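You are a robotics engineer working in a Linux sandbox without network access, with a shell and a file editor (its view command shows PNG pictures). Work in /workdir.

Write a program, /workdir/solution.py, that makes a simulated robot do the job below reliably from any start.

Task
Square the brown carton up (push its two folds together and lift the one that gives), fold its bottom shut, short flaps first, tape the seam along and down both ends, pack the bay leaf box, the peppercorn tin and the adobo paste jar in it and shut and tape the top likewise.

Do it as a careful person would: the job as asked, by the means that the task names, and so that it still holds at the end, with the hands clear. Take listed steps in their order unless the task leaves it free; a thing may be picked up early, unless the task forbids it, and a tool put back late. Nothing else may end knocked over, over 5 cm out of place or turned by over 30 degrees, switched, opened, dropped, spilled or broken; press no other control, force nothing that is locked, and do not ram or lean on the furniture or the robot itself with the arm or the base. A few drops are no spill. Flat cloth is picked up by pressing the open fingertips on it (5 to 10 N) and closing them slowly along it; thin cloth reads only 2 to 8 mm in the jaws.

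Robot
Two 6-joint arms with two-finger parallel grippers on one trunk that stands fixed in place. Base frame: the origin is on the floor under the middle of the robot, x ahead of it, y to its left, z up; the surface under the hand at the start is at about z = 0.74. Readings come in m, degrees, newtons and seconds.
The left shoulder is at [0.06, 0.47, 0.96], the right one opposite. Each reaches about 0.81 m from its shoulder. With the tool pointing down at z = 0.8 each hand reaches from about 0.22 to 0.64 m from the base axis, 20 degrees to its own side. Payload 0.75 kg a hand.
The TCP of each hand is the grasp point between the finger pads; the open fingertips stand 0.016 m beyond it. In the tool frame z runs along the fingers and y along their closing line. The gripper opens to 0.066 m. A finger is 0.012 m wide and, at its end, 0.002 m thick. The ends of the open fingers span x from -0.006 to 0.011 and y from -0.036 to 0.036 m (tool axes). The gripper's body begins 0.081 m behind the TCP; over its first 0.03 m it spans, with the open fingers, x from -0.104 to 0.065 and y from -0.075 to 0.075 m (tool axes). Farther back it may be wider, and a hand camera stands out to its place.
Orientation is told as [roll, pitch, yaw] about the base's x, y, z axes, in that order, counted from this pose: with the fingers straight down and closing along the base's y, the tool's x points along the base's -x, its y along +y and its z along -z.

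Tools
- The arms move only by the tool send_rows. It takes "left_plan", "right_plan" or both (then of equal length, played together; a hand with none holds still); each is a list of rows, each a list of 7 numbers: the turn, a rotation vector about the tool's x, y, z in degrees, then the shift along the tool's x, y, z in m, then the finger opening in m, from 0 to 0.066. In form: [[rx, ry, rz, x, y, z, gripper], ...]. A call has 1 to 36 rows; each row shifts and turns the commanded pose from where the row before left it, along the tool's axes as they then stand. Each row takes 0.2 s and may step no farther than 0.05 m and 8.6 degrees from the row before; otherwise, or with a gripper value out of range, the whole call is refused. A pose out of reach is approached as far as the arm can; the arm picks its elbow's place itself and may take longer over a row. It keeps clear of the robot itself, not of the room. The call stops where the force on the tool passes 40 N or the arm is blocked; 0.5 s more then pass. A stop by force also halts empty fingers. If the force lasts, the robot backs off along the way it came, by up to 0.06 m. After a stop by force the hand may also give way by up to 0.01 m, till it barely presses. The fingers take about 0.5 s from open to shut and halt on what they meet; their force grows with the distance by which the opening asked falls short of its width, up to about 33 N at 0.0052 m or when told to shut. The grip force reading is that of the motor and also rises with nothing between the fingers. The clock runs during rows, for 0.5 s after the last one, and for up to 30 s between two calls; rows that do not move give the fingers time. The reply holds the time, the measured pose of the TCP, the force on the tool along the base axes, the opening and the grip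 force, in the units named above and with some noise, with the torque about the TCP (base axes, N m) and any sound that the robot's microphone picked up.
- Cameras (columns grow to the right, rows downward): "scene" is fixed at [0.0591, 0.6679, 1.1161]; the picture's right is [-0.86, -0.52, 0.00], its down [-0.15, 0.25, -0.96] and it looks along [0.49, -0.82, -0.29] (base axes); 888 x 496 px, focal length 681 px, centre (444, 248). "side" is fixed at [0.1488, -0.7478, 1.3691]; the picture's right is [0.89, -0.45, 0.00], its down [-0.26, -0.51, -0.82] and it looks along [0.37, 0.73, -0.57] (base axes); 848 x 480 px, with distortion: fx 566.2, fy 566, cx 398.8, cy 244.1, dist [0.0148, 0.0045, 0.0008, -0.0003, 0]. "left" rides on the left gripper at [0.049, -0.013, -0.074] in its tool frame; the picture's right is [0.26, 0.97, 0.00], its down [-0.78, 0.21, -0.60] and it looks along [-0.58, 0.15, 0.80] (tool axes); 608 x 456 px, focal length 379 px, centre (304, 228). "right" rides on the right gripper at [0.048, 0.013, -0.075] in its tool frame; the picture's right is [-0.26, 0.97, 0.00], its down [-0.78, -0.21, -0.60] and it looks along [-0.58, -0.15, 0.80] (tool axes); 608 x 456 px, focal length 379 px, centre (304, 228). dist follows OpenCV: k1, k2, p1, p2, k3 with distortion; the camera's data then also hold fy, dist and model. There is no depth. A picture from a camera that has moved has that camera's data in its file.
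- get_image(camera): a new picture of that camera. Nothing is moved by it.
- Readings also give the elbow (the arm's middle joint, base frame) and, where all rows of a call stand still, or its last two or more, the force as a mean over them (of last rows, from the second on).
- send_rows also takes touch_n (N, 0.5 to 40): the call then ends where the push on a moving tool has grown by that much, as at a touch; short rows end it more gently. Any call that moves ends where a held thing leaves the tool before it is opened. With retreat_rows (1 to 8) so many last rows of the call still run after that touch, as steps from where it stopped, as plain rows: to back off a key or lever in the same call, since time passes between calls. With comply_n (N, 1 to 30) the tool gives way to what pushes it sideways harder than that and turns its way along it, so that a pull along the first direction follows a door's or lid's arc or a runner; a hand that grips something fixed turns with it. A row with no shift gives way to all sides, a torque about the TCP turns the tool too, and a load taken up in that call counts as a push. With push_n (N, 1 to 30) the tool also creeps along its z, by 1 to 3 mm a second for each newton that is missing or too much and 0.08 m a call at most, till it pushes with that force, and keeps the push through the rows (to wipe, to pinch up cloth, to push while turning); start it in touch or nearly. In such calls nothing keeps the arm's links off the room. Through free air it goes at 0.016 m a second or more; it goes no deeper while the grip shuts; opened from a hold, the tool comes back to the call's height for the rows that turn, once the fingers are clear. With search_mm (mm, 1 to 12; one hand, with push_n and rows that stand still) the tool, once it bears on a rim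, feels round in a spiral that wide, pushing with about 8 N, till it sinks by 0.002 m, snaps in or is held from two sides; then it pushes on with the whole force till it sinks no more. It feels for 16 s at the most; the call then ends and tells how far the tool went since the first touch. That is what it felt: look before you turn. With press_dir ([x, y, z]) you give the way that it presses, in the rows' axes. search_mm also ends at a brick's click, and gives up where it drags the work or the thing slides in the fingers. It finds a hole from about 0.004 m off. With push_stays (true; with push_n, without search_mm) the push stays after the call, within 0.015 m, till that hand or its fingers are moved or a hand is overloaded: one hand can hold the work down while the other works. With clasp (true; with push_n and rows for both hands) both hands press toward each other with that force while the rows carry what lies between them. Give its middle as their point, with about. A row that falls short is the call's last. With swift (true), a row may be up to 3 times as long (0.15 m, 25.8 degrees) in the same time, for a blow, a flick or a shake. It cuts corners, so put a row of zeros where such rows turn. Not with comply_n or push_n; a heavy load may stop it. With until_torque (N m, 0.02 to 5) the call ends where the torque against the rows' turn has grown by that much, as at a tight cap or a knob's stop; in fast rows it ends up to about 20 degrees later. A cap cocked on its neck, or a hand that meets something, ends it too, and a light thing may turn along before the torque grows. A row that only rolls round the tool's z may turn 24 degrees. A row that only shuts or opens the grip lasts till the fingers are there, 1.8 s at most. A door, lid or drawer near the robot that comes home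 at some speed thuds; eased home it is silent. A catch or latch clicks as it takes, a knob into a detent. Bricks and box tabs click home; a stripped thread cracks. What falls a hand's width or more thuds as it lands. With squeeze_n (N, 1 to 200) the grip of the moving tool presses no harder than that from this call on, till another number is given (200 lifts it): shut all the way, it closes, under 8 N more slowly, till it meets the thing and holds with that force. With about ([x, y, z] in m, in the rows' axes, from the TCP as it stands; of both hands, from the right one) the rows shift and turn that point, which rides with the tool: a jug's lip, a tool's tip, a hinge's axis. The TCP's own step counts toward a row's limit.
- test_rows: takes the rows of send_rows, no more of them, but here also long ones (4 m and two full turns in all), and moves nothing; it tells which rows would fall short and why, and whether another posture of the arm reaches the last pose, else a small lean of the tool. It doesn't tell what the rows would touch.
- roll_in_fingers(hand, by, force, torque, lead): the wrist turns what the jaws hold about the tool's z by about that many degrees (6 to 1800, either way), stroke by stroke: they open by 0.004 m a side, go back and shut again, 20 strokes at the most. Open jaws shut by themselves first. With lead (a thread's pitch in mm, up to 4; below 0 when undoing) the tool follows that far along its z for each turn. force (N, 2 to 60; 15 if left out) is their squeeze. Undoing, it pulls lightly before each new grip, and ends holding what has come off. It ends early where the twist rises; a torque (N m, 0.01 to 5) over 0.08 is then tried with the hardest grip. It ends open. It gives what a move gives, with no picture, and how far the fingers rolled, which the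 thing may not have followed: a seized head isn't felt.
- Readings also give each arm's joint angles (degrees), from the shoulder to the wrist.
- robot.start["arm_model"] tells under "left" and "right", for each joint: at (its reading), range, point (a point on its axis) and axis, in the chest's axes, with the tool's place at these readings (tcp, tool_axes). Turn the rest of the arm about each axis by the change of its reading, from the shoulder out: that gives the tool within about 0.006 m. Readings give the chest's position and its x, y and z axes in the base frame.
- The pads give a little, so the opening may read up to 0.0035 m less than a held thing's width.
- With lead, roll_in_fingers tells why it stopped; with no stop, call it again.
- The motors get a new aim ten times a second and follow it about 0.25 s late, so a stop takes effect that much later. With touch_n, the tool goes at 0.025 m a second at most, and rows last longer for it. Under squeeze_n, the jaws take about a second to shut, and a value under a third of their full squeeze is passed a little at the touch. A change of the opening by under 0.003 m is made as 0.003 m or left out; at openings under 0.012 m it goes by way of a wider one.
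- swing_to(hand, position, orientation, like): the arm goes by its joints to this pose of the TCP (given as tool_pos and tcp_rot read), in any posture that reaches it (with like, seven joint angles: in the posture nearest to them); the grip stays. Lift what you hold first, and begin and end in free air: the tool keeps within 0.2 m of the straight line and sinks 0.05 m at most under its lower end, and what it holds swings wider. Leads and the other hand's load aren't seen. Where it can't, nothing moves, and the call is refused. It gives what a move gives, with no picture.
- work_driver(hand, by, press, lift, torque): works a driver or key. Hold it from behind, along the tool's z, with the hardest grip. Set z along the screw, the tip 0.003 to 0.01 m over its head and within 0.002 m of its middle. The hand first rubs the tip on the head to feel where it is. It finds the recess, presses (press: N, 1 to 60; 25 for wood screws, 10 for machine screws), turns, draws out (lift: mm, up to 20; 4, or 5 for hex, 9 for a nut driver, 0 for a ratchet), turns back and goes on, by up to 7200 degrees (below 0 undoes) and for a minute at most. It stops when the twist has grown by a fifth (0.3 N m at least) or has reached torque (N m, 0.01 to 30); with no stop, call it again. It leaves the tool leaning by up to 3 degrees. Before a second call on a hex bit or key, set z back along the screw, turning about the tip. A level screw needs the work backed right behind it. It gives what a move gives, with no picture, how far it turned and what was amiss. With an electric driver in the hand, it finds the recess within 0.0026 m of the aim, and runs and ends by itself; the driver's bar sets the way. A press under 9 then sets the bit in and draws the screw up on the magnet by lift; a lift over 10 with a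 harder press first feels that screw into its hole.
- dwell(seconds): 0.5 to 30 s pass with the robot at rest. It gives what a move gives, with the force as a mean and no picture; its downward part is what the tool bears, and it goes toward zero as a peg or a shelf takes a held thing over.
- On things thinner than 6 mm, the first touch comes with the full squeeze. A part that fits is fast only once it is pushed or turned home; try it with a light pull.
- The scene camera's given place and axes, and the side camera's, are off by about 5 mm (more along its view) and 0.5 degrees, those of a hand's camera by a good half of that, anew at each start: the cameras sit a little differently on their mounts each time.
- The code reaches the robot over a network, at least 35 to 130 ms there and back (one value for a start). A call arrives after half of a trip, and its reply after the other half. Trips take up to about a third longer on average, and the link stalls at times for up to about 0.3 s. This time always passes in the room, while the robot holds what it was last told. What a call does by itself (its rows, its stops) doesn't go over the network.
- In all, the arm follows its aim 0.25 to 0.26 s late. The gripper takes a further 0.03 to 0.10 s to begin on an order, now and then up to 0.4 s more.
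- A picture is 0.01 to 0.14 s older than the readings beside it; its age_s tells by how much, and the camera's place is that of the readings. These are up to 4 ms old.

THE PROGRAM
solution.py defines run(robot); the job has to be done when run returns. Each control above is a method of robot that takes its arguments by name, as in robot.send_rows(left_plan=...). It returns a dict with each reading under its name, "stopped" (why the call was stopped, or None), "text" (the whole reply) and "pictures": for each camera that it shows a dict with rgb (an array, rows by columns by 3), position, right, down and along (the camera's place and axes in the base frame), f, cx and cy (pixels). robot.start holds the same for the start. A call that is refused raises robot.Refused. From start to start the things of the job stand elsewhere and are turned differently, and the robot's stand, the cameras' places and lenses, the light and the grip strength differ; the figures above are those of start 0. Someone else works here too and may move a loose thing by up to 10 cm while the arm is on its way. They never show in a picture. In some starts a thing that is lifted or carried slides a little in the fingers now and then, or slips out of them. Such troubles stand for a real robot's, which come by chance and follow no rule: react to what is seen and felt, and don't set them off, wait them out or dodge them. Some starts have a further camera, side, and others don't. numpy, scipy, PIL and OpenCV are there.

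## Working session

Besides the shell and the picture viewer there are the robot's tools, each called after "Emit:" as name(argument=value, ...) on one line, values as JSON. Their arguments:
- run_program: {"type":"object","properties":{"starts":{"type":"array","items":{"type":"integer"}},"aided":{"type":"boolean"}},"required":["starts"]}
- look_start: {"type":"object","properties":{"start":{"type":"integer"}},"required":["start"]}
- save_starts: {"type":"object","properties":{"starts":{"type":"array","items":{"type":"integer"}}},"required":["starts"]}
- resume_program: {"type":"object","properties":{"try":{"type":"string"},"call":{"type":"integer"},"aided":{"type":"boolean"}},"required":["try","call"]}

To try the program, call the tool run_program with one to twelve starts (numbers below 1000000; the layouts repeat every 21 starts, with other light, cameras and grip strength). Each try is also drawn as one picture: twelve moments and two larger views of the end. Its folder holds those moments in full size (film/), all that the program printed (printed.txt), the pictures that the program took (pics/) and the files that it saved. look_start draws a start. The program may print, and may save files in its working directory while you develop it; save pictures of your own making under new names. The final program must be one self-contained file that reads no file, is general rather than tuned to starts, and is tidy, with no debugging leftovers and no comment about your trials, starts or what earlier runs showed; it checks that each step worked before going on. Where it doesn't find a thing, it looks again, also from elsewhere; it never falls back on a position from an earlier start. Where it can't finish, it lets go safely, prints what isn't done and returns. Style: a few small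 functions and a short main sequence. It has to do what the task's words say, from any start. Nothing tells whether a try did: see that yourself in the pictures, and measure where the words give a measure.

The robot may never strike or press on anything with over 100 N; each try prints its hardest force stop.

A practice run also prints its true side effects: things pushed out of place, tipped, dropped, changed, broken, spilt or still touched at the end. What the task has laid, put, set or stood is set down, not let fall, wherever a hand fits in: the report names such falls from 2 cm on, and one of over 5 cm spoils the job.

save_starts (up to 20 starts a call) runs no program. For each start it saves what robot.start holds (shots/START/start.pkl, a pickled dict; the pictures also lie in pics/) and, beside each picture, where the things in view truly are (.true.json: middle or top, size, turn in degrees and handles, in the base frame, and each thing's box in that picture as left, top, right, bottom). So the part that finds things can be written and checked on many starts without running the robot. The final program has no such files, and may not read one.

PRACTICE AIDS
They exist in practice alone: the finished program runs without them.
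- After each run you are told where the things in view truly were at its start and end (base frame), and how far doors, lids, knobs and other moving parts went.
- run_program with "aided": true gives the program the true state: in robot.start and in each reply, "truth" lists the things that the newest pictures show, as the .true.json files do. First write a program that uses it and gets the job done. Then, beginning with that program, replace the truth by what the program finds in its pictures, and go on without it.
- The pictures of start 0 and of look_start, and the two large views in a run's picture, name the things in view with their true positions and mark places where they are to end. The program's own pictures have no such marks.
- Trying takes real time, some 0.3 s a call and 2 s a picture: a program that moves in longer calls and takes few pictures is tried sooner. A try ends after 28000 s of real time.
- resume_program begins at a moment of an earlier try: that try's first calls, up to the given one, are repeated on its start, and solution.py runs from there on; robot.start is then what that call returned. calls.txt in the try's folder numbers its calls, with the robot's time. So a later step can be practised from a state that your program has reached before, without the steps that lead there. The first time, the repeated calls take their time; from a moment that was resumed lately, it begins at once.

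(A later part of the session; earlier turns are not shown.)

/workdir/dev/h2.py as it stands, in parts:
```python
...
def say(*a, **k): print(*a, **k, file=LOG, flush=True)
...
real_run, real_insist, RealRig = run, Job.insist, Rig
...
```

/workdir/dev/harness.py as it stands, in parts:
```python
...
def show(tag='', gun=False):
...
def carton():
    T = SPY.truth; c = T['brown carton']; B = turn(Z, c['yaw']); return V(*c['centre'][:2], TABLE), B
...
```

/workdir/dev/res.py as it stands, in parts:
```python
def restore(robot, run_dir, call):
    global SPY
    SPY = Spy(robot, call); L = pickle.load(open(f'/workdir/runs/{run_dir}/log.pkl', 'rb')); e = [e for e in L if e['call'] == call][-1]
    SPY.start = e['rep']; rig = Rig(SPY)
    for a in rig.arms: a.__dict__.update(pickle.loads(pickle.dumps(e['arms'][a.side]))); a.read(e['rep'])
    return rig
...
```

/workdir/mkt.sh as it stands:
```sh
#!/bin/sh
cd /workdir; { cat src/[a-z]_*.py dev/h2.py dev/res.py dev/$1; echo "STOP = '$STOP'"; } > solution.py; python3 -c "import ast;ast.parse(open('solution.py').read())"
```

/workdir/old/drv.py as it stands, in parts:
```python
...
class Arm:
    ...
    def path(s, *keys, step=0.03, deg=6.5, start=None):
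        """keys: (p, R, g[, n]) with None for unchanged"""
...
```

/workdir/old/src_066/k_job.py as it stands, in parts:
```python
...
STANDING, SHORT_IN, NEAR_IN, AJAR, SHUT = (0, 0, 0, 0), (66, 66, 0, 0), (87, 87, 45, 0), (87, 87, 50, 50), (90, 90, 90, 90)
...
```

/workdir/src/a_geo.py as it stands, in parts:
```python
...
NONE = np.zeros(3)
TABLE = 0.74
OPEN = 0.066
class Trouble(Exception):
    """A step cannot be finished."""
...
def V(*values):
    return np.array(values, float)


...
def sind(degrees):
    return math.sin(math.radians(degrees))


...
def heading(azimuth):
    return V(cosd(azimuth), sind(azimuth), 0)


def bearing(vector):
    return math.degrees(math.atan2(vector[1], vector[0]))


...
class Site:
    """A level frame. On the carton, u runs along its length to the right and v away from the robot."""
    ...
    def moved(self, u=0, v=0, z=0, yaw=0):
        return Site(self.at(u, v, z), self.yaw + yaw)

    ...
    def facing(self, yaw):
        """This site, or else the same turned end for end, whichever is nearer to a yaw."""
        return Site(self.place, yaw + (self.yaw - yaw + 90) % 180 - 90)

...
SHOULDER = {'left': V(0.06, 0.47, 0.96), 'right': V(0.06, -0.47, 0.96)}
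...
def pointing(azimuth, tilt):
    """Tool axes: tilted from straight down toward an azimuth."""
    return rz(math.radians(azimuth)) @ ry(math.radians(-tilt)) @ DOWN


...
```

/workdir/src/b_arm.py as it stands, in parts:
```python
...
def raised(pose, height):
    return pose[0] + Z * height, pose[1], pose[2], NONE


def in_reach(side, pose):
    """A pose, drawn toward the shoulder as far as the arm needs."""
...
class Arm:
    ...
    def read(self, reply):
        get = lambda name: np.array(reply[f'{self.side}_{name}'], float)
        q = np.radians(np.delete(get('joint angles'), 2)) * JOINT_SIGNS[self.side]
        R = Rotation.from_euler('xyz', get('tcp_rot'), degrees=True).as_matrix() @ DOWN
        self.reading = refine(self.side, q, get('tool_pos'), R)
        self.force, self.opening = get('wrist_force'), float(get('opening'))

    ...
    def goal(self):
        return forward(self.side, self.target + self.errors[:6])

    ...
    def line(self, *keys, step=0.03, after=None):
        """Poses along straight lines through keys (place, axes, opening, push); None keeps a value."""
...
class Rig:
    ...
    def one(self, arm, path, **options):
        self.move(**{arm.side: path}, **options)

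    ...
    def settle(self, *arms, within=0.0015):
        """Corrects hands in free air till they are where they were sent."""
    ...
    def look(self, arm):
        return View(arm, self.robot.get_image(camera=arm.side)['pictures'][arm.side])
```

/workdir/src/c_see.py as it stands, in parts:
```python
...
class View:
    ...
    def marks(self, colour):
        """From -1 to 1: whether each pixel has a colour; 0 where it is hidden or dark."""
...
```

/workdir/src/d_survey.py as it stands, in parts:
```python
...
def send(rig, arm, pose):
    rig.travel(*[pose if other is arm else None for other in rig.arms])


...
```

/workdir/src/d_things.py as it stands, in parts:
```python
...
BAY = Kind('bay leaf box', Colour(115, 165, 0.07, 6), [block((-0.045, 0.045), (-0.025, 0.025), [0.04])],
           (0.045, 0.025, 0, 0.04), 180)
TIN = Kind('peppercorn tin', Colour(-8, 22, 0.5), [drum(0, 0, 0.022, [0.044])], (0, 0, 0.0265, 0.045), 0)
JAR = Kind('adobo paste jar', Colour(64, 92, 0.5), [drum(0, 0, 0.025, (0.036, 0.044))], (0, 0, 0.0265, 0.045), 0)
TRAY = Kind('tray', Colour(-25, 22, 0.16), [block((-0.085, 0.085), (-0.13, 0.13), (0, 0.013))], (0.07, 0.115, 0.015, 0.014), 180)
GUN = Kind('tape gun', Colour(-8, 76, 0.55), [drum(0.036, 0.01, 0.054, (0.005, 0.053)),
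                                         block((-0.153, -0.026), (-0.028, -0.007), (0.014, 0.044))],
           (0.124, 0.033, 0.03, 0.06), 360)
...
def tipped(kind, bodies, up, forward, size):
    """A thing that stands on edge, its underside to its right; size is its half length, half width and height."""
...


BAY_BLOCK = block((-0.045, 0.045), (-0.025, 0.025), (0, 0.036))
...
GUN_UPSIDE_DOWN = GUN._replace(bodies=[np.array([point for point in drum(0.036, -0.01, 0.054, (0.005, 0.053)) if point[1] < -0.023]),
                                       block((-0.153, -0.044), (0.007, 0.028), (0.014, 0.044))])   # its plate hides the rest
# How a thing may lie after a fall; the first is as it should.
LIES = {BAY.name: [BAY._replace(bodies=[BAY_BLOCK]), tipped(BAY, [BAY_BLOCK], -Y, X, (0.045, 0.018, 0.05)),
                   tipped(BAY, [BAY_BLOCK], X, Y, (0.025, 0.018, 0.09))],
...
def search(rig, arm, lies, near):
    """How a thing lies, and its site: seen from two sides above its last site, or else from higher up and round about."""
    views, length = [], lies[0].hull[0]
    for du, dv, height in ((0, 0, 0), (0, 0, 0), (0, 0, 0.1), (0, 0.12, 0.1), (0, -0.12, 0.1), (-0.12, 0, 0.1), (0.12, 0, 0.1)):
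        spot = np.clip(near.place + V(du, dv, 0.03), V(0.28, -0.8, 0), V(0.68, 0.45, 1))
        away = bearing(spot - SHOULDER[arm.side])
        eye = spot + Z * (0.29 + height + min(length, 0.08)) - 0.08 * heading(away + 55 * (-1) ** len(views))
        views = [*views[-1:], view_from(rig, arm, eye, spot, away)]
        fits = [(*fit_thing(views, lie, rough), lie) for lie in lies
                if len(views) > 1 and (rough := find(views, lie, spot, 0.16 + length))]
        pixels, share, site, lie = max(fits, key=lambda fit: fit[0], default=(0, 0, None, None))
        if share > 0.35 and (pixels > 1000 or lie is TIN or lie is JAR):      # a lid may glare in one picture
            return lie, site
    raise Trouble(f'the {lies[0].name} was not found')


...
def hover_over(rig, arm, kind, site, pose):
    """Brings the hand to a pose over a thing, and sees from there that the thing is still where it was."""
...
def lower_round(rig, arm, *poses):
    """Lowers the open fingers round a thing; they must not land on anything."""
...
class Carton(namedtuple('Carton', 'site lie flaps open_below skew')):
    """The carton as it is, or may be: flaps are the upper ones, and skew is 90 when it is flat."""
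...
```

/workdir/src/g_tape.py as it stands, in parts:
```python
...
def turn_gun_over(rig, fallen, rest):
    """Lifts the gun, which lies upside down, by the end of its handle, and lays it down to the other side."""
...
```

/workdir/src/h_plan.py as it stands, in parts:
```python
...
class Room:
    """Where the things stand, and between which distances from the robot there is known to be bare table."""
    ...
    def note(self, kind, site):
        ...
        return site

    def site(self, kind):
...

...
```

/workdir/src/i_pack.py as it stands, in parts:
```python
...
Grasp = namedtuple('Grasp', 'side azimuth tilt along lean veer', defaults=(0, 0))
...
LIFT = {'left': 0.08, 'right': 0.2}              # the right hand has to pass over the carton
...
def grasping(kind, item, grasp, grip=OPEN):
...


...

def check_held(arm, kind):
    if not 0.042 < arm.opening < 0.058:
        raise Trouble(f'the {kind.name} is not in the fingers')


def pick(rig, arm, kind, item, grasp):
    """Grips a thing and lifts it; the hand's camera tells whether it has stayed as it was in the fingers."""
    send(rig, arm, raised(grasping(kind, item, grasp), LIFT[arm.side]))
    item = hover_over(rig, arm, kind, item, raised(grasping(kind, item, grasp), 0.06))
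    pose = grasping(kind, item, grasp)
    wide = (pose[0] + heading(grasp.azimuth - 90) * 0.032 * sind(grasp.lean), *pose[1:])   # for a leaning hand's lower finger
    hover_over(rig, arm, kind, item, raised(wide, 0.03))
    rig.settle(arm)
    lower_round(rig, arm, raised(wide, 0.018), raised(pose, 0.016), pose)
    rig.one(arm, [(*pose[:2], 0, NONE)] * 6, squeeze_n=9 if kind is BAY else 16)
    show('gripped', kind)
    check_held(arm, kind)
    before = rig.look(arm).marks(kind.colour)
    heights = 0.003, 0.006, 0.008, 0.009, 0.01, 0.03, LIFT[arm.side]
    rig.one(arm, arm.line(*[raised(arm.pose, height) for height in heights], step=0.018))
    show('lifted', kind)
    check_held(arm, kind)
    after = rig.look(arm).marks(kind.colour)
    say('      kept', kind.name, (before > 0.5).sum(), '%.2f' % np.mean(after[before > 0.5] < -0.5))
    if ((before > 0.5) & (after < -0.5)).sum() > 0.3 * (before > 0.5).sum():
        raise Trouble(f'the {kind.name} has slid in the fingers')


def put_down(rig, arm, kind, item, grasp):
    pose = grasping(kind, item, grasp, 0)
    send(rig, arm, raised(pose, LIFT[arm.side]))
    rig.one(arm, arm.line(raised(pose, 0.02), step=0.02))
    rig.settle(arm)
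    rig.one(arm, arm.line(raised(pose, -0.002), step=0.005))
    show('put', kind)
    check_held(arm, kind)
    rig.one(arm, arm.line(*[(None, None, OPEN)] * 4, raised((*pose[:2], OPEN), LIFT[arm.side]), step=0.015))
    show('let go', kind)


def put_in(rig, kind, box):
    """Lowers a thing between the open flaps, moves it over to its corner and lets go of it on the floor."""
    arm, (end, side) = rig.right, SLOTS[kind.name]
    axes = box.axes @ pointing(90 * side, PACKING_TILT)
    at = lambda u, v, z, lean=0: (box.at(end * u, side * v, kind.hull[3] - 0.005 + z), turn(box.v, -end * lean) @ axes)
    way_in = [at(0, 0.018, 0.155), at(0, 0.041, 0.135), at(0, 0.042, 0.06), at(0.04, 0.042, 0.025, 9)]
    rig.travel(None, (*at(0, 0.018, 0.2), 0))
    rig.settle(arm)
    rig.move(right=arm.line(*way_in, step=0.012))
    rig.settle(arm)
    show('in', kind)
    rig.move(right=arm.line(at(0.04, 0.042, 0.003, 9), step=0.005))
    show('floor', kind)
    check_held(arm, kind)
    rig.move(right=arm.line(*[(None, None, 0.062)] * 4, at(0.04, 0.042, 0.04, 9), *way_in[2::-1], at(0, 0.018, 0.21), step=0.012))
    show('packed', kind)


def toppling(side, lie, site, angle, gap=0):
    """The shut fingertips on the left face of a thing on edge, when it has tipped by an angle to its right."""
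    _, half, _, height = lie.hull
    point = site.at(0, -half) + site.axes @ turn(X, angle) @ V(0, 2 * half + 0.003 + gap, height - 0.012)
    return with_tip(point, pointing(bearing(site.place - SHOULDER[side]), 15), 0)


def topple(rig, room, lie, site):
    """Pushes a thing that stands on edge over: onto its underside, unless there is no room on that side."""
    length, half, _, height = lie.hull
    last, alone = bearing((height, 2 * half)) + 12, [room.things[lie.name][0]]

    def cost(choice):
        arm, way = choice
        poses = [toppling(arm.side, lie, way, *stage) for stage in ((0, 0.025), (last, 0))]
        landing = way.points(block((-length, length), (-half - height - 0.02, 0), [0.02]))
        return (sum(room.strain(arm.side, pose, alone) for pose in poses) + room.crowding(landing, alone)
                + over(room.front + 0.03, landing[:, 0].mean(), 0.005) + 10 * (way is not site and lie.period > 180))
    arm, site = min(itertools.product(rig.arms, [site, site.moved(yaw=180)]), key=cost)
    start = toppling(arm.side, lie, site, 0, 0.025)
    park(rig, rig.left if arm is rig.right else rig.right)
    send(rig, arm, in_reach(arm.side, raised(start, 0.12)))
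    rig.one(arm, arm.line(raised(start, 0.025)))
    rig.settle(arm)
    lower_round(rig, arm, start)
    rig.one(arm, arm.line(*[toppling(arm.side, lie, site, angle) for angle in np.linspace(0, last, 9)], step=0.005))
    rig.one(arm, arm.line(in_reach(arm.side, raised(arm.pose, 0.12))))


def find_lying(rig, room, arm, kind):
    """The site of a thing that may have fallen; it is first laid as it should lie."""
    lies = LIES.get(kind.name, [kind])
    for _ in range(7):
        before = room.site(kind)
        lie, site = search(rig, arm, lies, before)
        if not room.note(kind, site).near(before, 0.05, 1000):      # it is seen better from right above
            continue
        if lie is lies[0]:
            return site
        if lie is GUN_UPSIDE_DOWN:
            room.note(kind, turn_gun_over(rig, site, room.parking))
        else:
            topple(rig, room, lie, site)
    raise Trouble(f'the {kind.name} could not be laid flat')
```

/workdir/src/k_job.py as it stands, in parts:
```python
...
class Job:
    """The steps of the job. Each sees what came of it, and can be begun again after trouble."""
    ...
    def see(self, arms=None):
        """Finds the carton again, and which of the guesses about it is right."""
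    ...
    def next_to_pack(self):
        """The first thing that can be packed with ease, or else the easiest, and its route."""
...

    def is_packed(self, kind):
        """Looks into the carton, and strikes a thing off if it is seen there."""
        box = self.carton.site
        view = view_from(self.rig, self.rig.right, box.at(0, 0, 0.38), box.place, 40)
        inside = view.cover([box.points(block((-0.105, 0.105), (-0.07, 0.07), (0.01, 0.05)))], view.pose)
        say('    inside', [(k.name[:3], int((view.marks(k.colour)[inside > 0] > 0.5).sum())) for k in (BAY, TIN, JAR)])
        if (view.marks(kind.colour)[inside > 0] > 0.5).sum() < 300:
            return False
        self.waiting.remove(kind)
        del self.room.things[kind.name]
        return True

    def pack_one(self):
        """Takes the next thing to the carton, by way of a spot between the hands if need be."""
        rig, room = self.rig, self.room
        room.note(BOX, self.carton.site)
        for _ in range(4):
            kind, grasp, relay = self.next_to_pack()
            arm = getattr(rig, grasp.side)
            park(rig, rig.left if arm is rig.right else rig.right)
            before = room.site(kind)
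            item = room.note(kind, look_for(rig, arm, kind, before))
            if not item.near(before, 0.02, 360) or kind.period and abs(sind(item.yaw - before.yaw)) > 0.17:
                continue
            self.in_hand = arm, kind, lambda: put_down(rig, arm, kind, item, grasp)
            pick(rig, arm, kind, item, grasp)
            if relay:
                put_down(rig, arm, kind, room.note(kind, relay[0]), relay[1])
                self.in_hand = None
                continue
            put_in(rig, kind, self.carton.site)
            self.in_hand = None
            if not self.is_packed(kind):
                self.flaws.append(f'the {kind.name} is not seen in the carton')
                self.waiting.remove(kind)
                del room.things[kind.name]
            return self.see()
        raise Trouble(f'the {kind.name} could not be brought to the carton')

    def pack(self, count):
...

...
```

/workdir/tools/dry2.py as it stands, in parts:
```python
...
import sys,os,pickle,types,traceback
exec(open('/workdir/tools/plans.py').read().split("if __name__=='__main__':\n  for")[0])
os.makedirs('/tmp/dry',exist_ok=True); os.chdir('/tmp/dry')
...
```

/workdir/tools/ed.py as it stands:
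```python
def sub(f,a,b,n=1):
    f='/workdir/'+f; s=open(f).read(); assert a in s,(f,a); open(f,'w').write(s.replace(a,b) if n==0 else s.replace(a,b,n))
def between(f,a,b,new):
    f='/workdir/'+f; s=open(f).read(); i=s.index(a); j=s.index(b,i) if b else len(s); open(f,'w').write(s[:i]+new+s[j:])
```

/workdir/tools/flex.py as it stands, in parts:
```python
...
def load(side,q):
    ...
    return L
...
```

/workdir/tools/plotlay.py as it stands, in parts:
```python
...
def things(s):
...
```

```bash
cd /workdir && cat > /tmp/e3.py <<'EOF'
import sys; sys.path.insert(0,'/workdir/tools')
from ed import *
sub('src/d_things.py',"""# How a thing may lie after a fall; the first is as it should.
LIES = {BAY.name: [BAY._replace(bodies=[BAY_BLOCK]), tipped(BAY, [BAY_BLOCK], -Y, X, (0.045, 0.018, 0.05)),""",
"""# How a thing may look after a fall. The bay leaf box shows its colour on its sides only in good light.
LIES = {BAY.name: [BAY, BAY._replace(bodies=[BAY_BLOCK]), tipped(BAY, [BAY_BLOCK], -Y, X, (0.045, 0.018, 0.05)),""")
sub('src/d_things.py',"max(fits, key=lambda fit: fit[0], default=(0, 0, None, None))","max(fits, key=lambda fit: fit[0] * fit[1], default=(0, 0, None, None))")
between('src/i_pack.py','def check_held(arm, kind):','def put_in(','''def check_held(arm, kind):
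    if not (0.03 if kind is BAY else 0.042) < arm.opening < 0.058:
        raise Trouble(f'the {kind.name} is not in the fingers')


def grip(rig, arm, kind, item, grasp):
    """Comes down on a thing, looking twice on the way, and shuts the fingers; returns its site."""
    send(rig, arm, raised(grasping(kind, item, grasp), LIFT[arm.side]))
    item = hover_over(rig, arm, kind, item, raised(grasping(kind, item, grasp), 0.06))
    pose = grasping(kind, item, grasp)
    wide = (pose[0] + heading(grasp.azimuth - 90) * 0.032 * sind(grasp.lean), *pose[1:])   # room for the lower finger
    hover_over(rig, arm, kind, item, raised(wide, 0.03))
    rig.settle(arm)
    lower_round(rig, arm, raised(wide, 0.018), raised(pose, 0.016), pose)
    rig.one(arm, [(*pose[:2], 0, NONE)] * 6, squeeze_n=9 if kind is BAY else 16)
    show('gripped', kind)
    return item


def lift(rig, arm, kind):
    """Lifts what is gripped; the hand's camera tells whether it has stayed as it was in the fingers."""
    check_held(arm, kind)
    before = rig.look(arm).marks(kind.colour)
    heights = 0.003, 0.006, 0.008, 0.009, 0.01, 0.03, LIFT[arm.side]
    rig.one(arm, arm.line(*[raised(arm.pose, height) for height in heights], step=0.018))
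    show('lifted', kind)
    check_held(arm, kind)
    after = rig.look(arm).marks(kind.colour)
    say('      kept', kind.name, (before > 0.5).sum(), '%.2f' % np.mean(after[before > 0.5] < -0.5))
    if ((before > 0.5) & (after < -0.5)).sum() > 0.3 * (before > 0.5).sum():
        raise Trouble(f'the {kind.name} has slid in the fingers')


def release(rig, arm):
    rig.one(arm, arm.line(*[(None, None, OPEN)] * 4, in_reach(arm.side, raised((*arm.goal, OPEN), LIFT[arm.side])), step=0.015))


def turn_in_place(rig, arm, kind, item, grasp):
    """A leaning grasp is too weak to lift with, so it only turns the thing till that runs along the fingers."""
    fingers = arm.goal[1][:, 2]
    straight = Grasp(arm.side, bearing(fingers), math.degrees(math.acos(-fingers[2])), grasp.along)
    item = Site(item.place - 0.012 * heading(straight.azimuth), straight.azimuth)
    rig.one(arm, arm.line(in_reach(arm.side, grasping(kind, item, straight, 0)), step=0.004))
    show('turned', kind)
    release(rig, arm)
    return item


def put_down(rig, arm, kind, item, grasp):
    pose = grasping(kind, item, grasp, 0)
    send(rig, arm, raised(pose, LIFT[arm.side]))
    rig.one(arm, arm.line(raised(pose, 0.02), step=0.02))
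    rig.settle(arm)
    rig.one(arm, arm.line(raised(pose, -0.002), step=0.005))
    show('put', kind)
    check_held(arm, kind)
    release(rig, arm)
    show('let go', kind)


''')
sub('src/i_pack.py',"def toppling(side, lie, site, angle, gap=0):","def toppling(side, lie, site, tilt, angle, gap=0):")
sub('src/i_pack.py',"pointing(bearing(site.place - SHOULDER[side]), 15), 0)","pointing(bearing(site.place - SHOULDER[side]), tilt), 0)")
sub('src/i_pack.py',"""        arm, way = choice
        poses = [toppling(arm.side, lie, way, *stage)""","""        arm, way, tilt = choice
        poses = [toppling(arm.side, lie, way, tilt, *stage)""")
sub('src/i_pack.py',"10 * (way is not site and lie.period > 180))","10 * (way is not site and lie.period > 180) + tilt / 15)")
sub('src/i_pack.py',"""    arm, site = min(itertools.product(rig.arms, [site, site.moved(yaw=180)]), key=cost)
    start = toppling(arm.side, lie, site, 0, 0.025)""","""    arm, site, tilt = min(itertools.product(rig.arms, [site, site.moved(yaw=180)], (15, 30, 45)), key=cost)
    start = toppling(arm.side, lie, site, tilt, 0, 0.025)""")
sub('src/i_pack.py',"toppling(arm.side, lie, site, angle) for","toppling(arm.side, lie, site, tilt, angle) for")
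sub('src/i_pack.py',"""        if lie is lies[0]:
            return site
        if lie is GUN_UPSIDE_DOWN:
            room.note(kind, turn_gun_over(rig, site, room.parking))
        else:
""","""        if lie is GUN_UPSIDE_DOWN:
            room.note(kind, turn_gun_over(rig, site, room.parking))
        elif lie.hull == kind.hull:
            return site
        else:
""")
sub('src/k_job.py',"""        for _ in range(4):
            kind, grasp, relay = self.next_to_pack()""","""        for _ in range(6):
            kind, grasp, relay = self.next_to_pack()""")
between('src/k_job.py',"            pick(rig, arm, kind, item, grasp)\n","        raise Trouble(f'the {kind.name} could not be brought","""            item = grip(rig, arm, kind, item, grasp)
            if abs(grasp.lean) > 7:
                room.note(kind, turn_in_place(rig, arm, kind, item, grasp))
            elif relay:
                lift(rig, arm, kind)
                put_down(rig, arm, kind, room.note(kind, relay[0]), relay[1])
            else:
                lift(rig, arm, kind)
                put_in(rig, kind, self.carton.site)
                self.in_hand = None
                if not self.is_packed(kind):
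                    self.flaws.append(f'the {kind.name} is not seen in the carton')
                    self.strike_off(kind)
                return self.see()
            self.in_hand = None
""")
sub('src/k_job.py',"""        self.waiting.remove(kind)
        del self.room.things[kind.name]
        return True
""","""        self.strike_off(kind)
        return True
""")
sub('src/k_job.py',"    def is_packed(self, kind):","""    def strike_off(self, kind):
        self.waiting.remove(kind)
        del self.room.things[kind.name]

    def is_packed(self, kind):""")
EOF
python3 /tmp/e3.py; grep -n "\bgrip\b *=\|\blift\b *=\|, grip[,)]\|lift[,)=]" src/*.py | wc -l; cat dev/t3.py | head -50; cat dev/res.py
```

```text
47
def leaning(rim, u, z, lean, push=NONE):
    return with_tip(rim.at(u, 0, z), turn(rim.u, -lean) @ frame(-rim.v, -Z * cosd(2) + rim.u * sind(2)) @ HELD.T, 0, push, ROLLER)
def where(rig):
    for spot in (V(0.45, -0.5, TABLE), V(0.3, -0.6, TABLE)):
        view_from(rig, rig.right, V(0.35, -0.45, 1.3), spot); t = SPY.truth['red tape gun']; say('   GUN', t['centre'], t['yaw'], t['tilt'], t['call'], SPY.n)
def run(robot):
    rig = restore(robot, '074_start411', 307); rim = Site(V(0.411, -0.192, TABLE), -95.9).moved(z=MIDDLE['inverted'] + RIM).moved(v=0.003)
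    p = leaning(rim, 0.2, 0.04, LEAN); say('hand', p[0], rolling(rim, 0.2, 0.04)[0])
    try:
        rig.go(None, p); film(rig, 1)
        rig.go(None, leaning(rim, 0.145, -0.034, LEAN), 0.02)
    except Trouble as e: say('TROUBLE', e)
    film(rig, 1); rig.wait(3); film(rig, 1); where(rig)
LEAN = 18
def restore(robot, run_dir, call):
    global SPY
    SPY = Spy(robot, call); L = pickle.load(open(f'/workdir/runs/{run_dir}/log.pkl', 'rb')); e = [e for e in L if e['call'] == call][-1]
    SPY.start = e['rep']; rig = Rig(SPY)
    for a in rig.arms: a.__dict__.update(pickle.loads(pickle.dumps(e['arms'][a.side]))); a.read(e['rep'])
    return rig
def film(rig, n, cam='side', name='red tape gun', pause=0):
    for i in range(n):
        r = rig.robot.get_image(camera=cam); t = [t for t in r.get('truth', []) if t['name'] == name]
        say('   film', r.get('t'), t and (t[0]['centre'], t[0]['yaw'], t[0]['tilt']))
        if pause: time.sleep(pause)
```

```bash
cd /workdir && sed -i 's/def grip(rig, arm/def close_on(rig, arm/; s/def lift(rig, arm/def lift_up(rig, arm/' src/i_pack.py && sed -i 's/item = grip(rig, arm/item = close_on(rig, arm/; s/ lift(rig, arm, kind)/ lift_up(rig, arm, kind)/' src/k_job.py && cat > dev/t5.py <<'EOF'
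import re
def job_at(robot, run_dir, call):
    rig = restore(robot, run_dir, call); job = Job(rig); SPY.job = job; SPY.rig = rig
    L = pickle.load(open(f'/workdir/runs/{run_dir}/log.pkl', 'rb')); T = {}
    for e in L:
        if e['call'] <= call:
            for t in e['rep'].get('truth', []): T[t['name'].replace('brown carton ', '')] = dict(t, call=e['call'])
    SPY.truth.update(T)
    m = re.search(r'front ([\d.]+) back ([\d.]+)', open(f'/workdir/runs/{run_dir}/log.txt').read()); room = job.room = Room(float(m[1]), float(m[2]))
    st = lambda n: Site(V(*T[n]['centre'][:2], TABLE), T[n]['yaw'])
    room.note(GUN, st('red tape gun')); room.note(TRAY, st('pink tray')); room.parking = job.gun_home = room.site(GUN)
    a, b = V(*T['left wall']['centre']), V(*T['right wall']['centre']); box = Site(V(*((a + b) / 2)[:2], TABLE), bearing(b - a)).facing(-98)
    job.carton = Carton(box, 'upright', STANDING, False, 0); job.guesses = [job.carton]
    job.waiting = [k for k in (BAY, TIN, JAR) if np.linalg.norm(st(k.name).place - box.place) > 0.1]
    for k in job.waiting: room.note(k, st(k.name))
    return job
def run(robot):
    job = job_at(robot, RUN, CALL)
    try: real_insist(job, lambda: job.pack(4 - len(job.waiting)) if job.waiting[:1] == [BAY] else None)
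    except Exception: say('FAILED', traceback.format_exc()[-900:])
    say('END', job.waiting and [k.name for k in job.waiting], job.flaws)
EOF
cp dev/t5.py /tmp/t5.py; rs() { cp /tmp/t5.py dev/t5.py; echo "RUN, CALL = '$1', $2" >> dev/t5.py; ./mkt.sh t5.py; }; rs 079_start444 438; grep -h "CHECKPOINT stand" runs/079_start44[15]/log.txt; grep -n "^438 \|^439 " runs/079_start444/calls.txt
```

```text
CHECKPOINT stand 380 t=685
CHECKPOINT stand 377 t=743
438:438 836.4 s get_image
439:439 840.4 s send_rows
```

Emit:
resume_program(try="079_start444", call=438, aided=true)

```text
start 444: the program crashed; ended at 836 s after 0 calls; force stops 0; side effects: none; picture: runs/080_start444/film.png
truly, at the start (base frame, m): brown carton middle [0.424, -0.28, 0.742], turned -86.0 degrees; bay leaf box middle [0.567, 0.053, 0.762], turned -121.0 degrees; brown carton inside top [0.38, -0.282, 0.818], turned -86.0 degrees; peppercorn tin middle [0.501, 0.098, 0.764], turned -125.0 degrees; adobo paste jar middle [0.435, 0.144, 0.764], turned -125.0 degrees; brown carton left wall middle [0.422, -0.245, 0.748], turned to 2.0 degrees (shut 90.0, open 0.0); brown carton left bottom flap middle [0.337, -0.25, 0.748], turned to 0.0 degrees (shut 90.0, open 0.0); brown carton front bottom flap middle [0.336, -0.285, 0.742], turned to 0.0 degrees (shut 90.0, open 0.0); brown carton left top flap middle [0.507, -0.239, 0.748], turned to 0.0 degrees (shut 90.0, open 0.0); brown carton back wall middle [0.433, -0.429, 0.751], turned to 178.0 degrees (shut 90.0, open 0.0); brown carton front top flap middle [0.513, -0.274, 0.742], turned to 0.0 degrees (shut 90.0, open 0.0); brown carton back bottom flap middle [0.345, -0.435, 0.751], turned to 0.0 degrees (shut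 90.0, open 0.0); pink tray middle [0.501, 0.098, 0.747], turned -125.0 degrees; brown carton back top flap middle [0.522, -0.424, 0.751], turned to 0.0 degrees (shut 90.0, open 0.0); leaflet middle [0.703, -0.275, 0.873], turned -91.0 degrees; red tape gun middle [0.418, -0.648, 0.769], turned -10.0 degrees
truly, at the end (base frame, m): brown carton middle [0.34, -0.192, 0.792], turned 83.0 degrees; bay leaf box middle [0.57, 0.059, 0.762], turned -119.0 degrees; brown carton inside top [0.416, -0.201, 0.748], turned 83.0 degrees; peppercorn tin middle [0.461, -0.243, 0.768], turned -159.0 degrees; adobo paste jar middle [0.369, -0.237, 0.768], turned 25.0 degrees; brown carton left top flap middle [0.404, -0.31, 0.877], turned to 1.2 degrees (shut 90.0, open 0.0); brown carton right top flap middle [0.429, -0.089, 0.877], turned to 0.3 degrees (shut 90.0, open 0.0); brown carton front top flap middle [0.34, -0.192, 0.881], turned to 0.4 degrees (shut 90.0, open 0.0); brown carton back top flap middle [0.493, -0.208, 0.881], turned to -0.1 degrees (shut 90.0, open 0.0); brown carton left wall middle [0.404, -0.311, 0.792], turned to 89.2 degrees (shut 90.0, open 0.0); brown carton right wall middle [0.43, -0.089, 0.792], turned to 89.2 degrees (shut 90.0, open 0.0); brown carton back wall middle [0.493, -0.208, 0.792], turned to 90.8 degrees (shut 90.0, open 0.0); brown carton left bottom flap middle [0.408, -0.273, 0.746], turned to 89.9 degrees (shut 90.0, open 0.0); brown carton right bottom flap middle [0.426, -0.127, 0.746], turned to 89.9 degrees (shut 90.0, open 0.0); brown carton front bottom flap middle [0.378, -0.197, 0.742], turned to 90.2 degrees (shut 90.0, open 0.0); brown carton back bottom flap middle [0.455, -0.204, 0.742], turned to 90.2 degrees (shut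 90.0, open 0.0)
truly, parts that move: brown carton left wall turns from 90 (shut) to 0 (open) degrees: 2 at the start, 2 to 135 on the way, 89.2 at the end; brown carton left bottom flap turns from 90 (shut) to 0 (open) degrees: 0 at the start, 0 to 119.8 on the way, 89.9 at the end; brown carton front bottom flap turns from 90 (shut) to 0 (open) degrees: 0 at the start, 0 to 90.7 on the way, 90.2 at the end; brown carton left top flap turns from 90 (shut) to 0 (open) degrees: 0 at the start, 0 to 3.6 on the way, 1.2 at the end; brown carton back wall turns from 90 (shut) to 0 (open) degrees: 178 at the start, 45 to 178 on the way, 90.8 at the end; brown carton front top flap turns from 90 (shut) to 0 (open) degrees: 0 at the start, -2.4 to 1.1 on the way, 0.4 at the end; brown carton back bottom flap turns from 90 (shut) to 0 (open) degrees: 0 at the start, 0 to 90.3 on the way, 90.2 at the end; brown carton back top flap turns from 90 (shut) to 0 (open) degrees: 0 at the start, -0.9 to 7.5 on the way, -0.1 at the end
Traceback (most recent call last):
  File "solution.py", line 2277, in run
    job = job_at(robot, RUN, CALL)
  File "solution.py", line 2262, in job_at
    rig = restore(robot, run_dir, call); job = Job(rig); SPY.job = job; SPY.rig = rig
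  File "solution.py", line 2252, in restore
    SPY.start = e['rep']; rig = Rig(SPY)
                                ~~~^^^^^
  File "solution.py", line 2242, in Rig
    SPY.rig = RealRig(robot); return SPY.rig
              ~~~~~~~^^^^^^^
  File "solution.py", line 364, in __init__
    self.arms = self.left, self.right = Arm('left', robot.start), Arm('right', robot.start)
                                        ~~~^^^^^^^^^^^^^^^^^^^^^
  File "solution.py", line 252, in __init__
    self.read(reply)
    ~~~~~~~~~^^^^^^^
  File "solution.py", line 258, in read
    q = np.radians(np.delete(get('joint angles'), 2)) * JOINT_SIGNS[self.side]
                             ~~~^^^^^^^^^^^^^^^^
  File "solution.py", line 257, in <lambda>
    get = lambda name: np.array(reply[f'{self.side}_{name}'], float)
                                ~~~~~^^^^^^^^^^^^^^^^^^^^^^^
KeyError: 'left_joint angles'
```

```bash
cd /workdir && cat > rs <<'EOF'
#!/bin/sh
cd /workdir; cp /tmp/t5.py dev/t5.py; echo "RUN, CALL = '$1', $2" >> dev/t5.py; ./mkt.sh t5.py
EOF
chmod +x rs; ./rs 079_start444 439; sed -n '378,383p' runs/079_start441/calls.txt;  sed -n '375,380p' runs/079_start445/calls.txt
```

```text
378 684.9 s send_rows
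379 685.0 s get_image
380 685.1 s get_image
381 689.7 s send_rows
382 691.7 s send_rows
383 691.8 s get_image
375 743.2 s send_rows
376 743.5 s get_image
377 743.7 s get_image
378 748.2 s send_rows
379 754.3 s send_rows
380 754.4 s get_image
```

Emit:
resume_program(try="079_start444", call=439, aided=true)

```text
start 444: the program ran to its end; ended at 960 s after 69 calls; force stops 0; side effects: none; picture: runs/081_start444/film.png
truly, at the start (base frame, m): brown carton middle [0.424, -0.28, 0.742], turned -86.0 degrees; bay leaf box middle [0.567, 0.053, 0.762], turned -121.0 degrees; brown carton inside top [0.38, -0.282, 0.818], turned -86.0 degrees; peppercorn tin middle [0.501, 0.098, 0.764], turned -125.0 degrees; adobo paste jar middle [0.435, 0.144, 0.764], turned -125.0 degrees; brown carton left wall middle [0.422, -0.245, 0.748], turned to 2.0 degrees (shut 90.0, open 0.0); brown carton left bottom flap middle [0.337, -0.25, 0.748], turned to 0.0 degrees (shut 90.0, open 0.0); brown carton front bottom flap middle [0.336, -0.285, 0.742], turned to 0.0 degrees (shut 90.0, open 0.0); brown carton left top flap middle [0.507, -0.239, 0.748], turned to 0.0 degrees (shut 90.0, open 0.0); brown carton back wall middle [0.433, -0.429, 0.751], turned to 178.0 degrees (shut 90.0, open 0.0); brown carton front top flap middle [0.513, -0.274, 0.742], turned to 0.0 degrees (shut 90.0, open 0.0); brown carton back bottom flap middle [0.345, -0.435, 0.751], turned to 0.0 degrees (shut 90.0, open 0.0); pink tray middle [0.501, 0.098, 0.747], turned -125.0 degrees; brown carton back top flap middle [0.522, -0.424, 0.751], turned to 0.0 degrees (shut 90.0, open 0.0); leaflet middle [0.703, -0.275, 0.873], turned -91.0 degrees; red tape gun middle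 [0.418, -0.648, 0.769], turned -10.0 degrees
truly, at the end (base frame, m): brown carton middle [0.34, -0.192, 0.792], turned 83.0 degrees; bay leaf box middle [0.451, -0.156, 0.765], turned 173.0 degrees; brown carton inside top [0.416, -0.201, 0.748], turned 83.0 degrees; peppercorn tin middle [0.461, -0.24, 0.768], turned -160.0 degrees; adobo paste jar middle [0.37, -0.237, 0.768], turned 25.0 degrees; brown carton left top flap middle [0.404, -0.31, 0.877], turned to 1.2 degrees (shut 90.0, open 0.0); brown carton right top flap middle [0.429, -0.089, 0.877], turned to 0.3 degrees (shut 90.0, open 0.0); brown carton front top flap middle [0.341, -0.192, 0.881], turned to 0.4 degrees (shut 90.0, open 0.0); brown carton back top flap middle [0.493, -0.208, 0.881], turned to 0.6 degrees (shut 90.0, open 0.0); brown carton left wall middle [0.404, -0.311, 0.792], turned to 89.2 degrees (shut 90.0, open 0.0); brown carton right wall middle [0.43, -0.089, 0.792], turned to 89.2 degrees (shut 90.0, open 0.0); brown carton back wall middle [0.493, -0.208, 0.792], turned to 90.8 degrees (shut 90.0, open 0.0); brown carton left bottom flap middle [0.408, -0.273, 0.746], turned to 89.9 degrees (shut 90.0, open 0.0); brown carton right bottom flap middle [0.426, -0.127, 0.746], turned to 89.9 degrees (shut 90.0, open 0.0); brown carton front bottom flap middle [0.378, -0.197, 0.742], turned to 90.2 degrees (shut 90.0, open 0.0); brown carton back bottom flap middle [0.455, -0.204, 0.742], turned to 90.2 degrees (shut 90.0, open 0.0)
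truly, parts that move: brown carton left wall turns from 90 (shut) to 0 (open) degrees: 2 at the start, 2 to 89.2 on the way, 89.2 at the end; brown carton left bottom flap turns from 90 (shut) to 0 (open) degrees: 0 at the start, 0 to 89.9 on the way, 89.9 at the end; brown carton front bottom flap turns from 90 (shut) to 0 (open) degrees: 0 at the start, 0 to 90.2 on the way, 90.2 at the end; brown carton left top flap turns from 90 (shut) to 0 (open) degrees: 0 at the start, 0 to 1.2 on the way, 1.2 at the end; brown carton back wall turns from 90 (shut) to 0 (open) degrees: 178 at the start, 90.8 to 178 on the way, 90.8 at the end; brown carton front top flap turns from 90 (shut) to 0 (open) degrees: 0 at the start, 0 to 0.4 on the way, 0.4 at the end; brown carton back bottom flap turns from 90 (shut) to 0 (open) degrees: 0 at the start, 0 to 90.2 on the way, 90.2 at the end; brown carton back top flap turns from 90 (shut) to 0 (open) degrees: 0 at the start, -3.4 to 0.6 on the way, 0.6 at the end
```

```bash
cd /workdir && cat runs/081_start444/log.txt | sed -e 's/ w [0-9.]* b [-0-9/]* t [-0-9/]* [-0-9/]* [-0-9/]*//' | cut -c1-190
```

```text
    route bay leaf box 9.3 Grasp(side='left', azimuth=-119.0, tilt=30, along=0, lean=20, veer=12) (array([0.33 , 0.035]), Grasp(side='left', azimuth=-125, tilt=30, along=0, lean=0, veer=0))
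      saw bay leaf box [0.571 0.061] -119.1 err [1 2] -0.1  share 0.97 views 2 h 0.04 px 8725
      saw bay leaf box [0.574 0.062] -118.6 err [4 3] 0.4  share 0.73 views 1 h 0.04 px 14396
      saw bay leaf box [0.575 0.061] -119.3 err [5 2] -0.3  share 0.55 views 1 h 0.04 px 26406
      miss [-1. -1. -2.]
[455] gripped t=864 l:e0/0/2 F16/-9/0 o58 r:e-1/1/0 F4/-1/0 o66 | 573/56/762 -117/1 in hand 1/-3/12 
[456] turned t=865 l:e-3/-5/3 F16/-10/-2 o50 r:e-1/1/0 F4/-1/0 o66 | 567/62/762 -85/0 in hand 2/-3/13 
    route bay leaf box 4.0 Grasp(side='left', azimuth=-80.15312307804017, tilt=40, along=0, lean=0, veer=0) (array([0.33 , 0.035]), Grasp(side='left', azimuth=-125, tilt=40, along=0, lean=0,
      saw bay leaf box [0.569 0.064] -85.2 err [3 2] -0.2  share 0.86 views 2 h 0.04 px 9730
      saw bay leaf box [0.568 0.064] -84.6 err [2 2] 0.4  share 0.73 views 1 h 0.04 px 21372
      saw bay leaf box [0.568 0.068] -83.0 err [2 6] 2.0  share 0.45 views 1 h 0.04 px 45993
      miss [-1. -0. -1.]
[471] gripped t=891 l:e3/-1/1 F-8/5/2 o49 r:e-2/0/1 F1/-1/-1 o66 | 569/62/762 -84/0 in hand 6/-2/8 
[473] lifted t=894 l:e1/2/-1 F1/-1/-6 o49 r:e-2/0/1 F1/-0/-0 o66 | 567/65/840 -84/1 in hand 6/-2/8 
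      kept bay leaf box 74359 0.00
[478] put t=899 l:e-1/-0/0 F-4/4/4 o49 r:e-2/0/1 F1/1/0 o66 | 327/34/758 -129/0 in hand 6/-1/10 
[479] let go t=902 l:e-1/2/-2 F-1/-0/-6 o66 r:e-2/0/1 F1/-1/0 o66 | 327/34/758 -129/0 in hand 54/1/70 
    route bay leaf box 0.0 Grasp(side='right', azimuth=55.0, tilt=27, along=0.02, lean=0, veer=0) None
      saw bay leaf box [0.331 0.031] -128.2 err [ 4 -3] 0.8  share 0.67 views 2 h 0.04 px 9071
      saw bay leaf box [0.326 0.029] -128.4 err [-1 -5] 0.6  share 0.71 views 1 h 0.04 px 14244
      saw bay leaf box [0.324 0.027] -128.5 err [-3 -7] 0.5  share 0.68 views 1 h 0.04 px 29858
      miss [1. 0. 1.]
[495] gripped t=929 l:e0/2/-0 F3/0/1 o66 r:e2/2/5 F3/5/0 o49 | 325/35/759 -126/0 in hand 24/5/6 
[497] lifted t=933 l:e-0/2/-0 F3/-1/0 o66 r:e-1/-0/-1 F2/2/-6 o49 | 323/33/954 -126/1 in hand 23/5/6 
      kept bay leaf box 60519 0.02
[501] in t=940 l:e-0/2/-0 F2/-0/-0 o66 r:e1/1/0 F1/0/2 o49 | 443/-158/784 172/9 in hand 27/1/5 
[502] floor t=942 l:e-0/2/0 F2/-1/-0 o66 r:e8/-0/15 F-6/-6/20 o49 | 450/-158/777 172/10 in hand 27/2/5 
[503] packed t=949 l:e-0/2/0 F1/-0/0 o66 r:e-2/1/-1 F2/1/-5 o62 | 451/-156/765 173/0 in hand 87/46/202 
    inside [('bay', 5054), ('pep', 1440), ('ado', 967)]
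      saw carton [ 0.423 -0.201] -96.6 err [ 6 -1] 0.1   w 89.2 | upr/-97/0.0/6/4/-1/4 0.86 65.1k
END [] []
```

```bash
cd /workdir && for d in runs/079_*; do grep -h "\] floor" $d/log.txt | awk '{printf "%s %s z%s %s | ", $7,$8,$(NF-4),$(NF-3)} END {print ""}' | sed 's/z[-0-9]*\/[-0-9]*\//z/g'; done
```

```text
r:e4/2/15 F-10/-8/22 z783 -9/9 | r:e4/6/9 F-7/-4/12 z776 -162/8 | r:e3/4/10 F-9/-4/16 z778 23/7 | 
r:e5/5/16 F-9/-7/20 z783 173/10 | r:e3/2/9 F-5/-3/14 z775 154/7 | r:e2/2/10 F-4/-2/17 z778 -29/8 | 
r:e7/6/17 F-10/-7/17 z782 -9/10 | r:e3/3/10 F-9/-5/16 z777 -127/8 | r:e1/5/10 F-7/-4/14 z779 94/8 | 
r:e1/4/9 F-7/-4/17 z777 -159/9 | r:e-0/3/10 F-2/-1/19 z777 23/9 | 
r:e7/4/16 F-9/-6/20 z791 172/15 | r:e4/2/10 F-4/-3/16 z776 169/8 | r:e0/3/10 F-2/-1/17 z778 -13/7 | 
r:e4/1/14 F-11/-8/23 z781 -7/9 | r:e5/3/8 F-3/-0/15 z776 48/7 | r:e1/3/10 F-1/1/20 z778 -137/8 | 
r:e5/2/15 F-7/-5/20 z782 -8/10 | r:e4/5/9 F-8/-5/11 z777 70/8 | r:e5/3/10 F-7/-4/15 z779 -110/8 | 
r:e6/4/14 F-8/-5/16 z781 173/10 | r:e2/1/8 F-5/-2/12 z776 -112/8 | r:e-1/1/10 F-6/-4/20 z776 91/9 | 
r:e2/2/7 F-5/-4/13 z776 -90/10 | r:e0/3/9 F-5/-2/19 z778 127/8 | r:e5/-1/14 F-11/-7/19 z783 -8/11 | 
r:e6/-1/15 F-12/-8/25 z780 178/8 | r:e6/5/9 F-6/-2/12 z780 105/9 | r:e-1/5/9 F-0/0/24 z775 -106/7 | 
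r:e6/2/15 F-10/-9/18 z781 171/10 | r:e2/3/8 F-4/-3/13 z776 149/7 | r:e2/4/10 F-1/0/14 z777 -53/8 | 
r:e7/5/14 F-11/-8/17 z779 172/10 | r:e4/3/7 F2/1/10 z771 36/8 | r:e0/3/8 F-2/-1/16 z776 -145/8 | 
```

```bash
cd /workdir && sed -i 's/rig.move(right=arm.line(at(0.04, 0.042, 0.003, 9), step=0.005))/rig.move(right=arm.line(at(0.04, 0.042, 0.007, 9), step=0.005))/' src/i_pack.py; for s in 443 448; do grep -B5 -A4 REPOST runs/079_start$s/log.txt | sed -e 's/ w [0-9.]* b [-0-9/]* t [-0-9/]* [-0-9/]* [-0-9/]*//' | cut -c1-260; echo; done; grep -c REPOST runs/07[24]_*/log.txt | grep -v ":0"
```

```text
[694] turned t=1215 l:e4/3/-1 F-6/15/6 o0 r:e-0/-2/-0 F2/-6/-9 o0
      saw carton [ 0.427 -0.162] -131.5 err [2 0] 0.3   w 89.4 | upr/-130/0.0/90/90/90/90 0.73 66.4k | upr/-98/0.0/90/90/90/90 0.73 66.4k
[707] clasp t=1238 l:e-2/-2/1 F-9/10/4 o0 r:e2/-2/-1 F16/-4/-6 o0
[708] turned t=1244 l:e4/4/1 F-5/15/7 o0 r:e1/-5/-1 F3/-6/-9 o0
    call 712 left hand out of reach, approached as far as the arm can: row 13 (row 13: the arm can't take that pose from this posture; short by 0.017 m and 5.0 degrees)
    REPOSTURE left [ 19.  14.   1.  34. -78. -93.]
      saw carton [ 0.435 -0.165] -216.8 err [4 0] -0.3   w 89.4 | upr/-220/0.0/90/90/90/90 0.88 63.6k | upr/-131/0.0/90/90/90/90 0.89 63.6k
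[722] clasp t=1265 l:e-3/-2/-1 F-9/10/2 o0 r:e2/-1/-0 F22/-4/-6 o0
[723] turned t=1270 l:e-3/1/-1 F-7/14/5 o0 r:e5/-6/1 F8/-10/-7 o0
      saw carton [ 0.425 -0.158] -279.3 err [3 2] 0.5   w 89.4 | upr/-278/0.0/90/90/90/90 0.84 64.5k | upr/-217/0.0/90/90/90/90 0.84 64.5k

[698] turned t=1297 l:e6/2/-0 F-8/15/7 o0 r:e4/-2/-0 F2/-6/-8 o0
      saw carton [ 0.428 -0.163] -131.3 err [-4 -2] -0.1   w 89.5 | upr/-130/0.0/90/90/90/90 0.77 65.1k | upr/-98/0.0/90/90/90/90 0.77 65.1k
[709] clasp t=1319 l:e-2/-1/-2 F-12/16/6 o0 r:e2/-1/2 F20/-4/-7 o0
[710] turned t=1326 l:e5/3/-2 F-6/17/6 o0 r:e6/-3/2 F3/-7/-8 o0
    call 714 left hand out of reach, approached as far as the arm can: row 13 (row 13: the arm can't take that pose from this posture; short by 0.008 m and 2.0 degrees)
    REPOSTURE left [  19.   16.   -1.   45.  -75. -105.]
      saw carton [ 0.434 -0.165] -219.3 err [-2 -2] -0.7   w 89.5 | upr/-220/0.0/90/90/90/90 0.78 59.5k | upr/-131/0.0/90/90/90/90 0.78 59.5k
[724] clasp t=1348 l:e-1/-2/-1 F-11/13/5 o0 r:e4/-0/-0 F12/-3/-5 o0
[725] turned t=1353 l:e-0/1/-1 F-7/15/5 o0 r:e9/-4/0 F8/-10/-8 o0
      saw carton [ 0.43  -0.161] -278.4 err [-4 -1] 0.3   w 89.5 | upr/-278/0.0/90/90/90/90 0.82 63.0k | upr/-219/0.0/90/90/90/90 0.82 63.0k

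runs/072_start381/log.txt:1
runs/072_start383/log.txt:1
runs/072_start390/log.txt:2
runs/072_start393/log.txt:1
runs/074_start416/log.txt:1
runs/074_start417/log.txt:1
runs/074_start419/log.txt:1
runs/074_start422/log.txt:1
```

View /workdir/runs/079_start449/film.png

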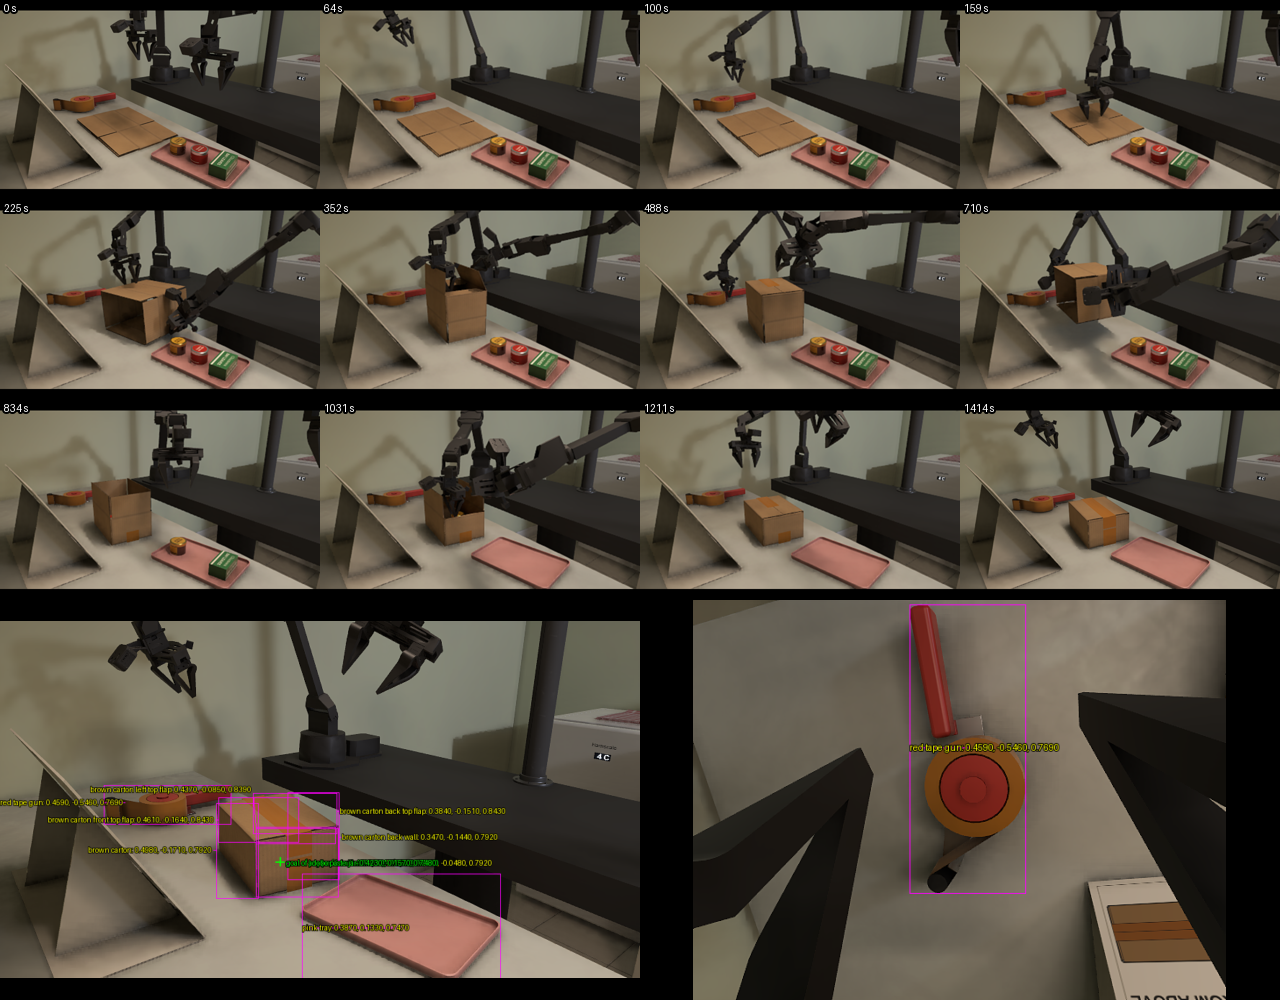

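```bash
cd /workdir && cat tools/tapepics.py | head -30; grep -h "tape gaps" runs/079_*/log.txt | sort | uniq -c
```

```text
# tapepics.py RUN : (folder, above picture, aside picture, gaps) of each tape check
import sys, glob, re, os, pickle
def checks(run):
    out = []
    for d in sorted(glob.glob(f'/workdir/runs/{run}_*')):
        log = pickle.load(open(d + '/log.pkl', 'rb')); ims = [e for e in log if e['name'] == 'get_image']
        files = sorted(glob.glob(d + '/pics/*.png'), key=lambda f: int(os.path.basename(f).split('_')[0])); files = files[len(files) - len(ims):]
        for l in open(d + '/log.txt'):
            m = re.match(r'\[(\d+)\] laid', l)
            if m: off = int(m[1])
            if 'tape gaps' in l:
                k = [i for i, e in enumerate(ims) if e['call'] > off and e['kw']['camera'] == 'right'][:2]
                out.append((d, [files[i] for i in k], [ims[i] for i in k], [round(float(x), 3) for x in l.split()[-2:]]))
    return out
if __name__ == '__main__':
    C = checks(sys.argv[1]); pickle.dump(C, open('/tmp/checks.pkl', 'wb')); print(len(C))
     46     tape gaps 0.0 0.0
```

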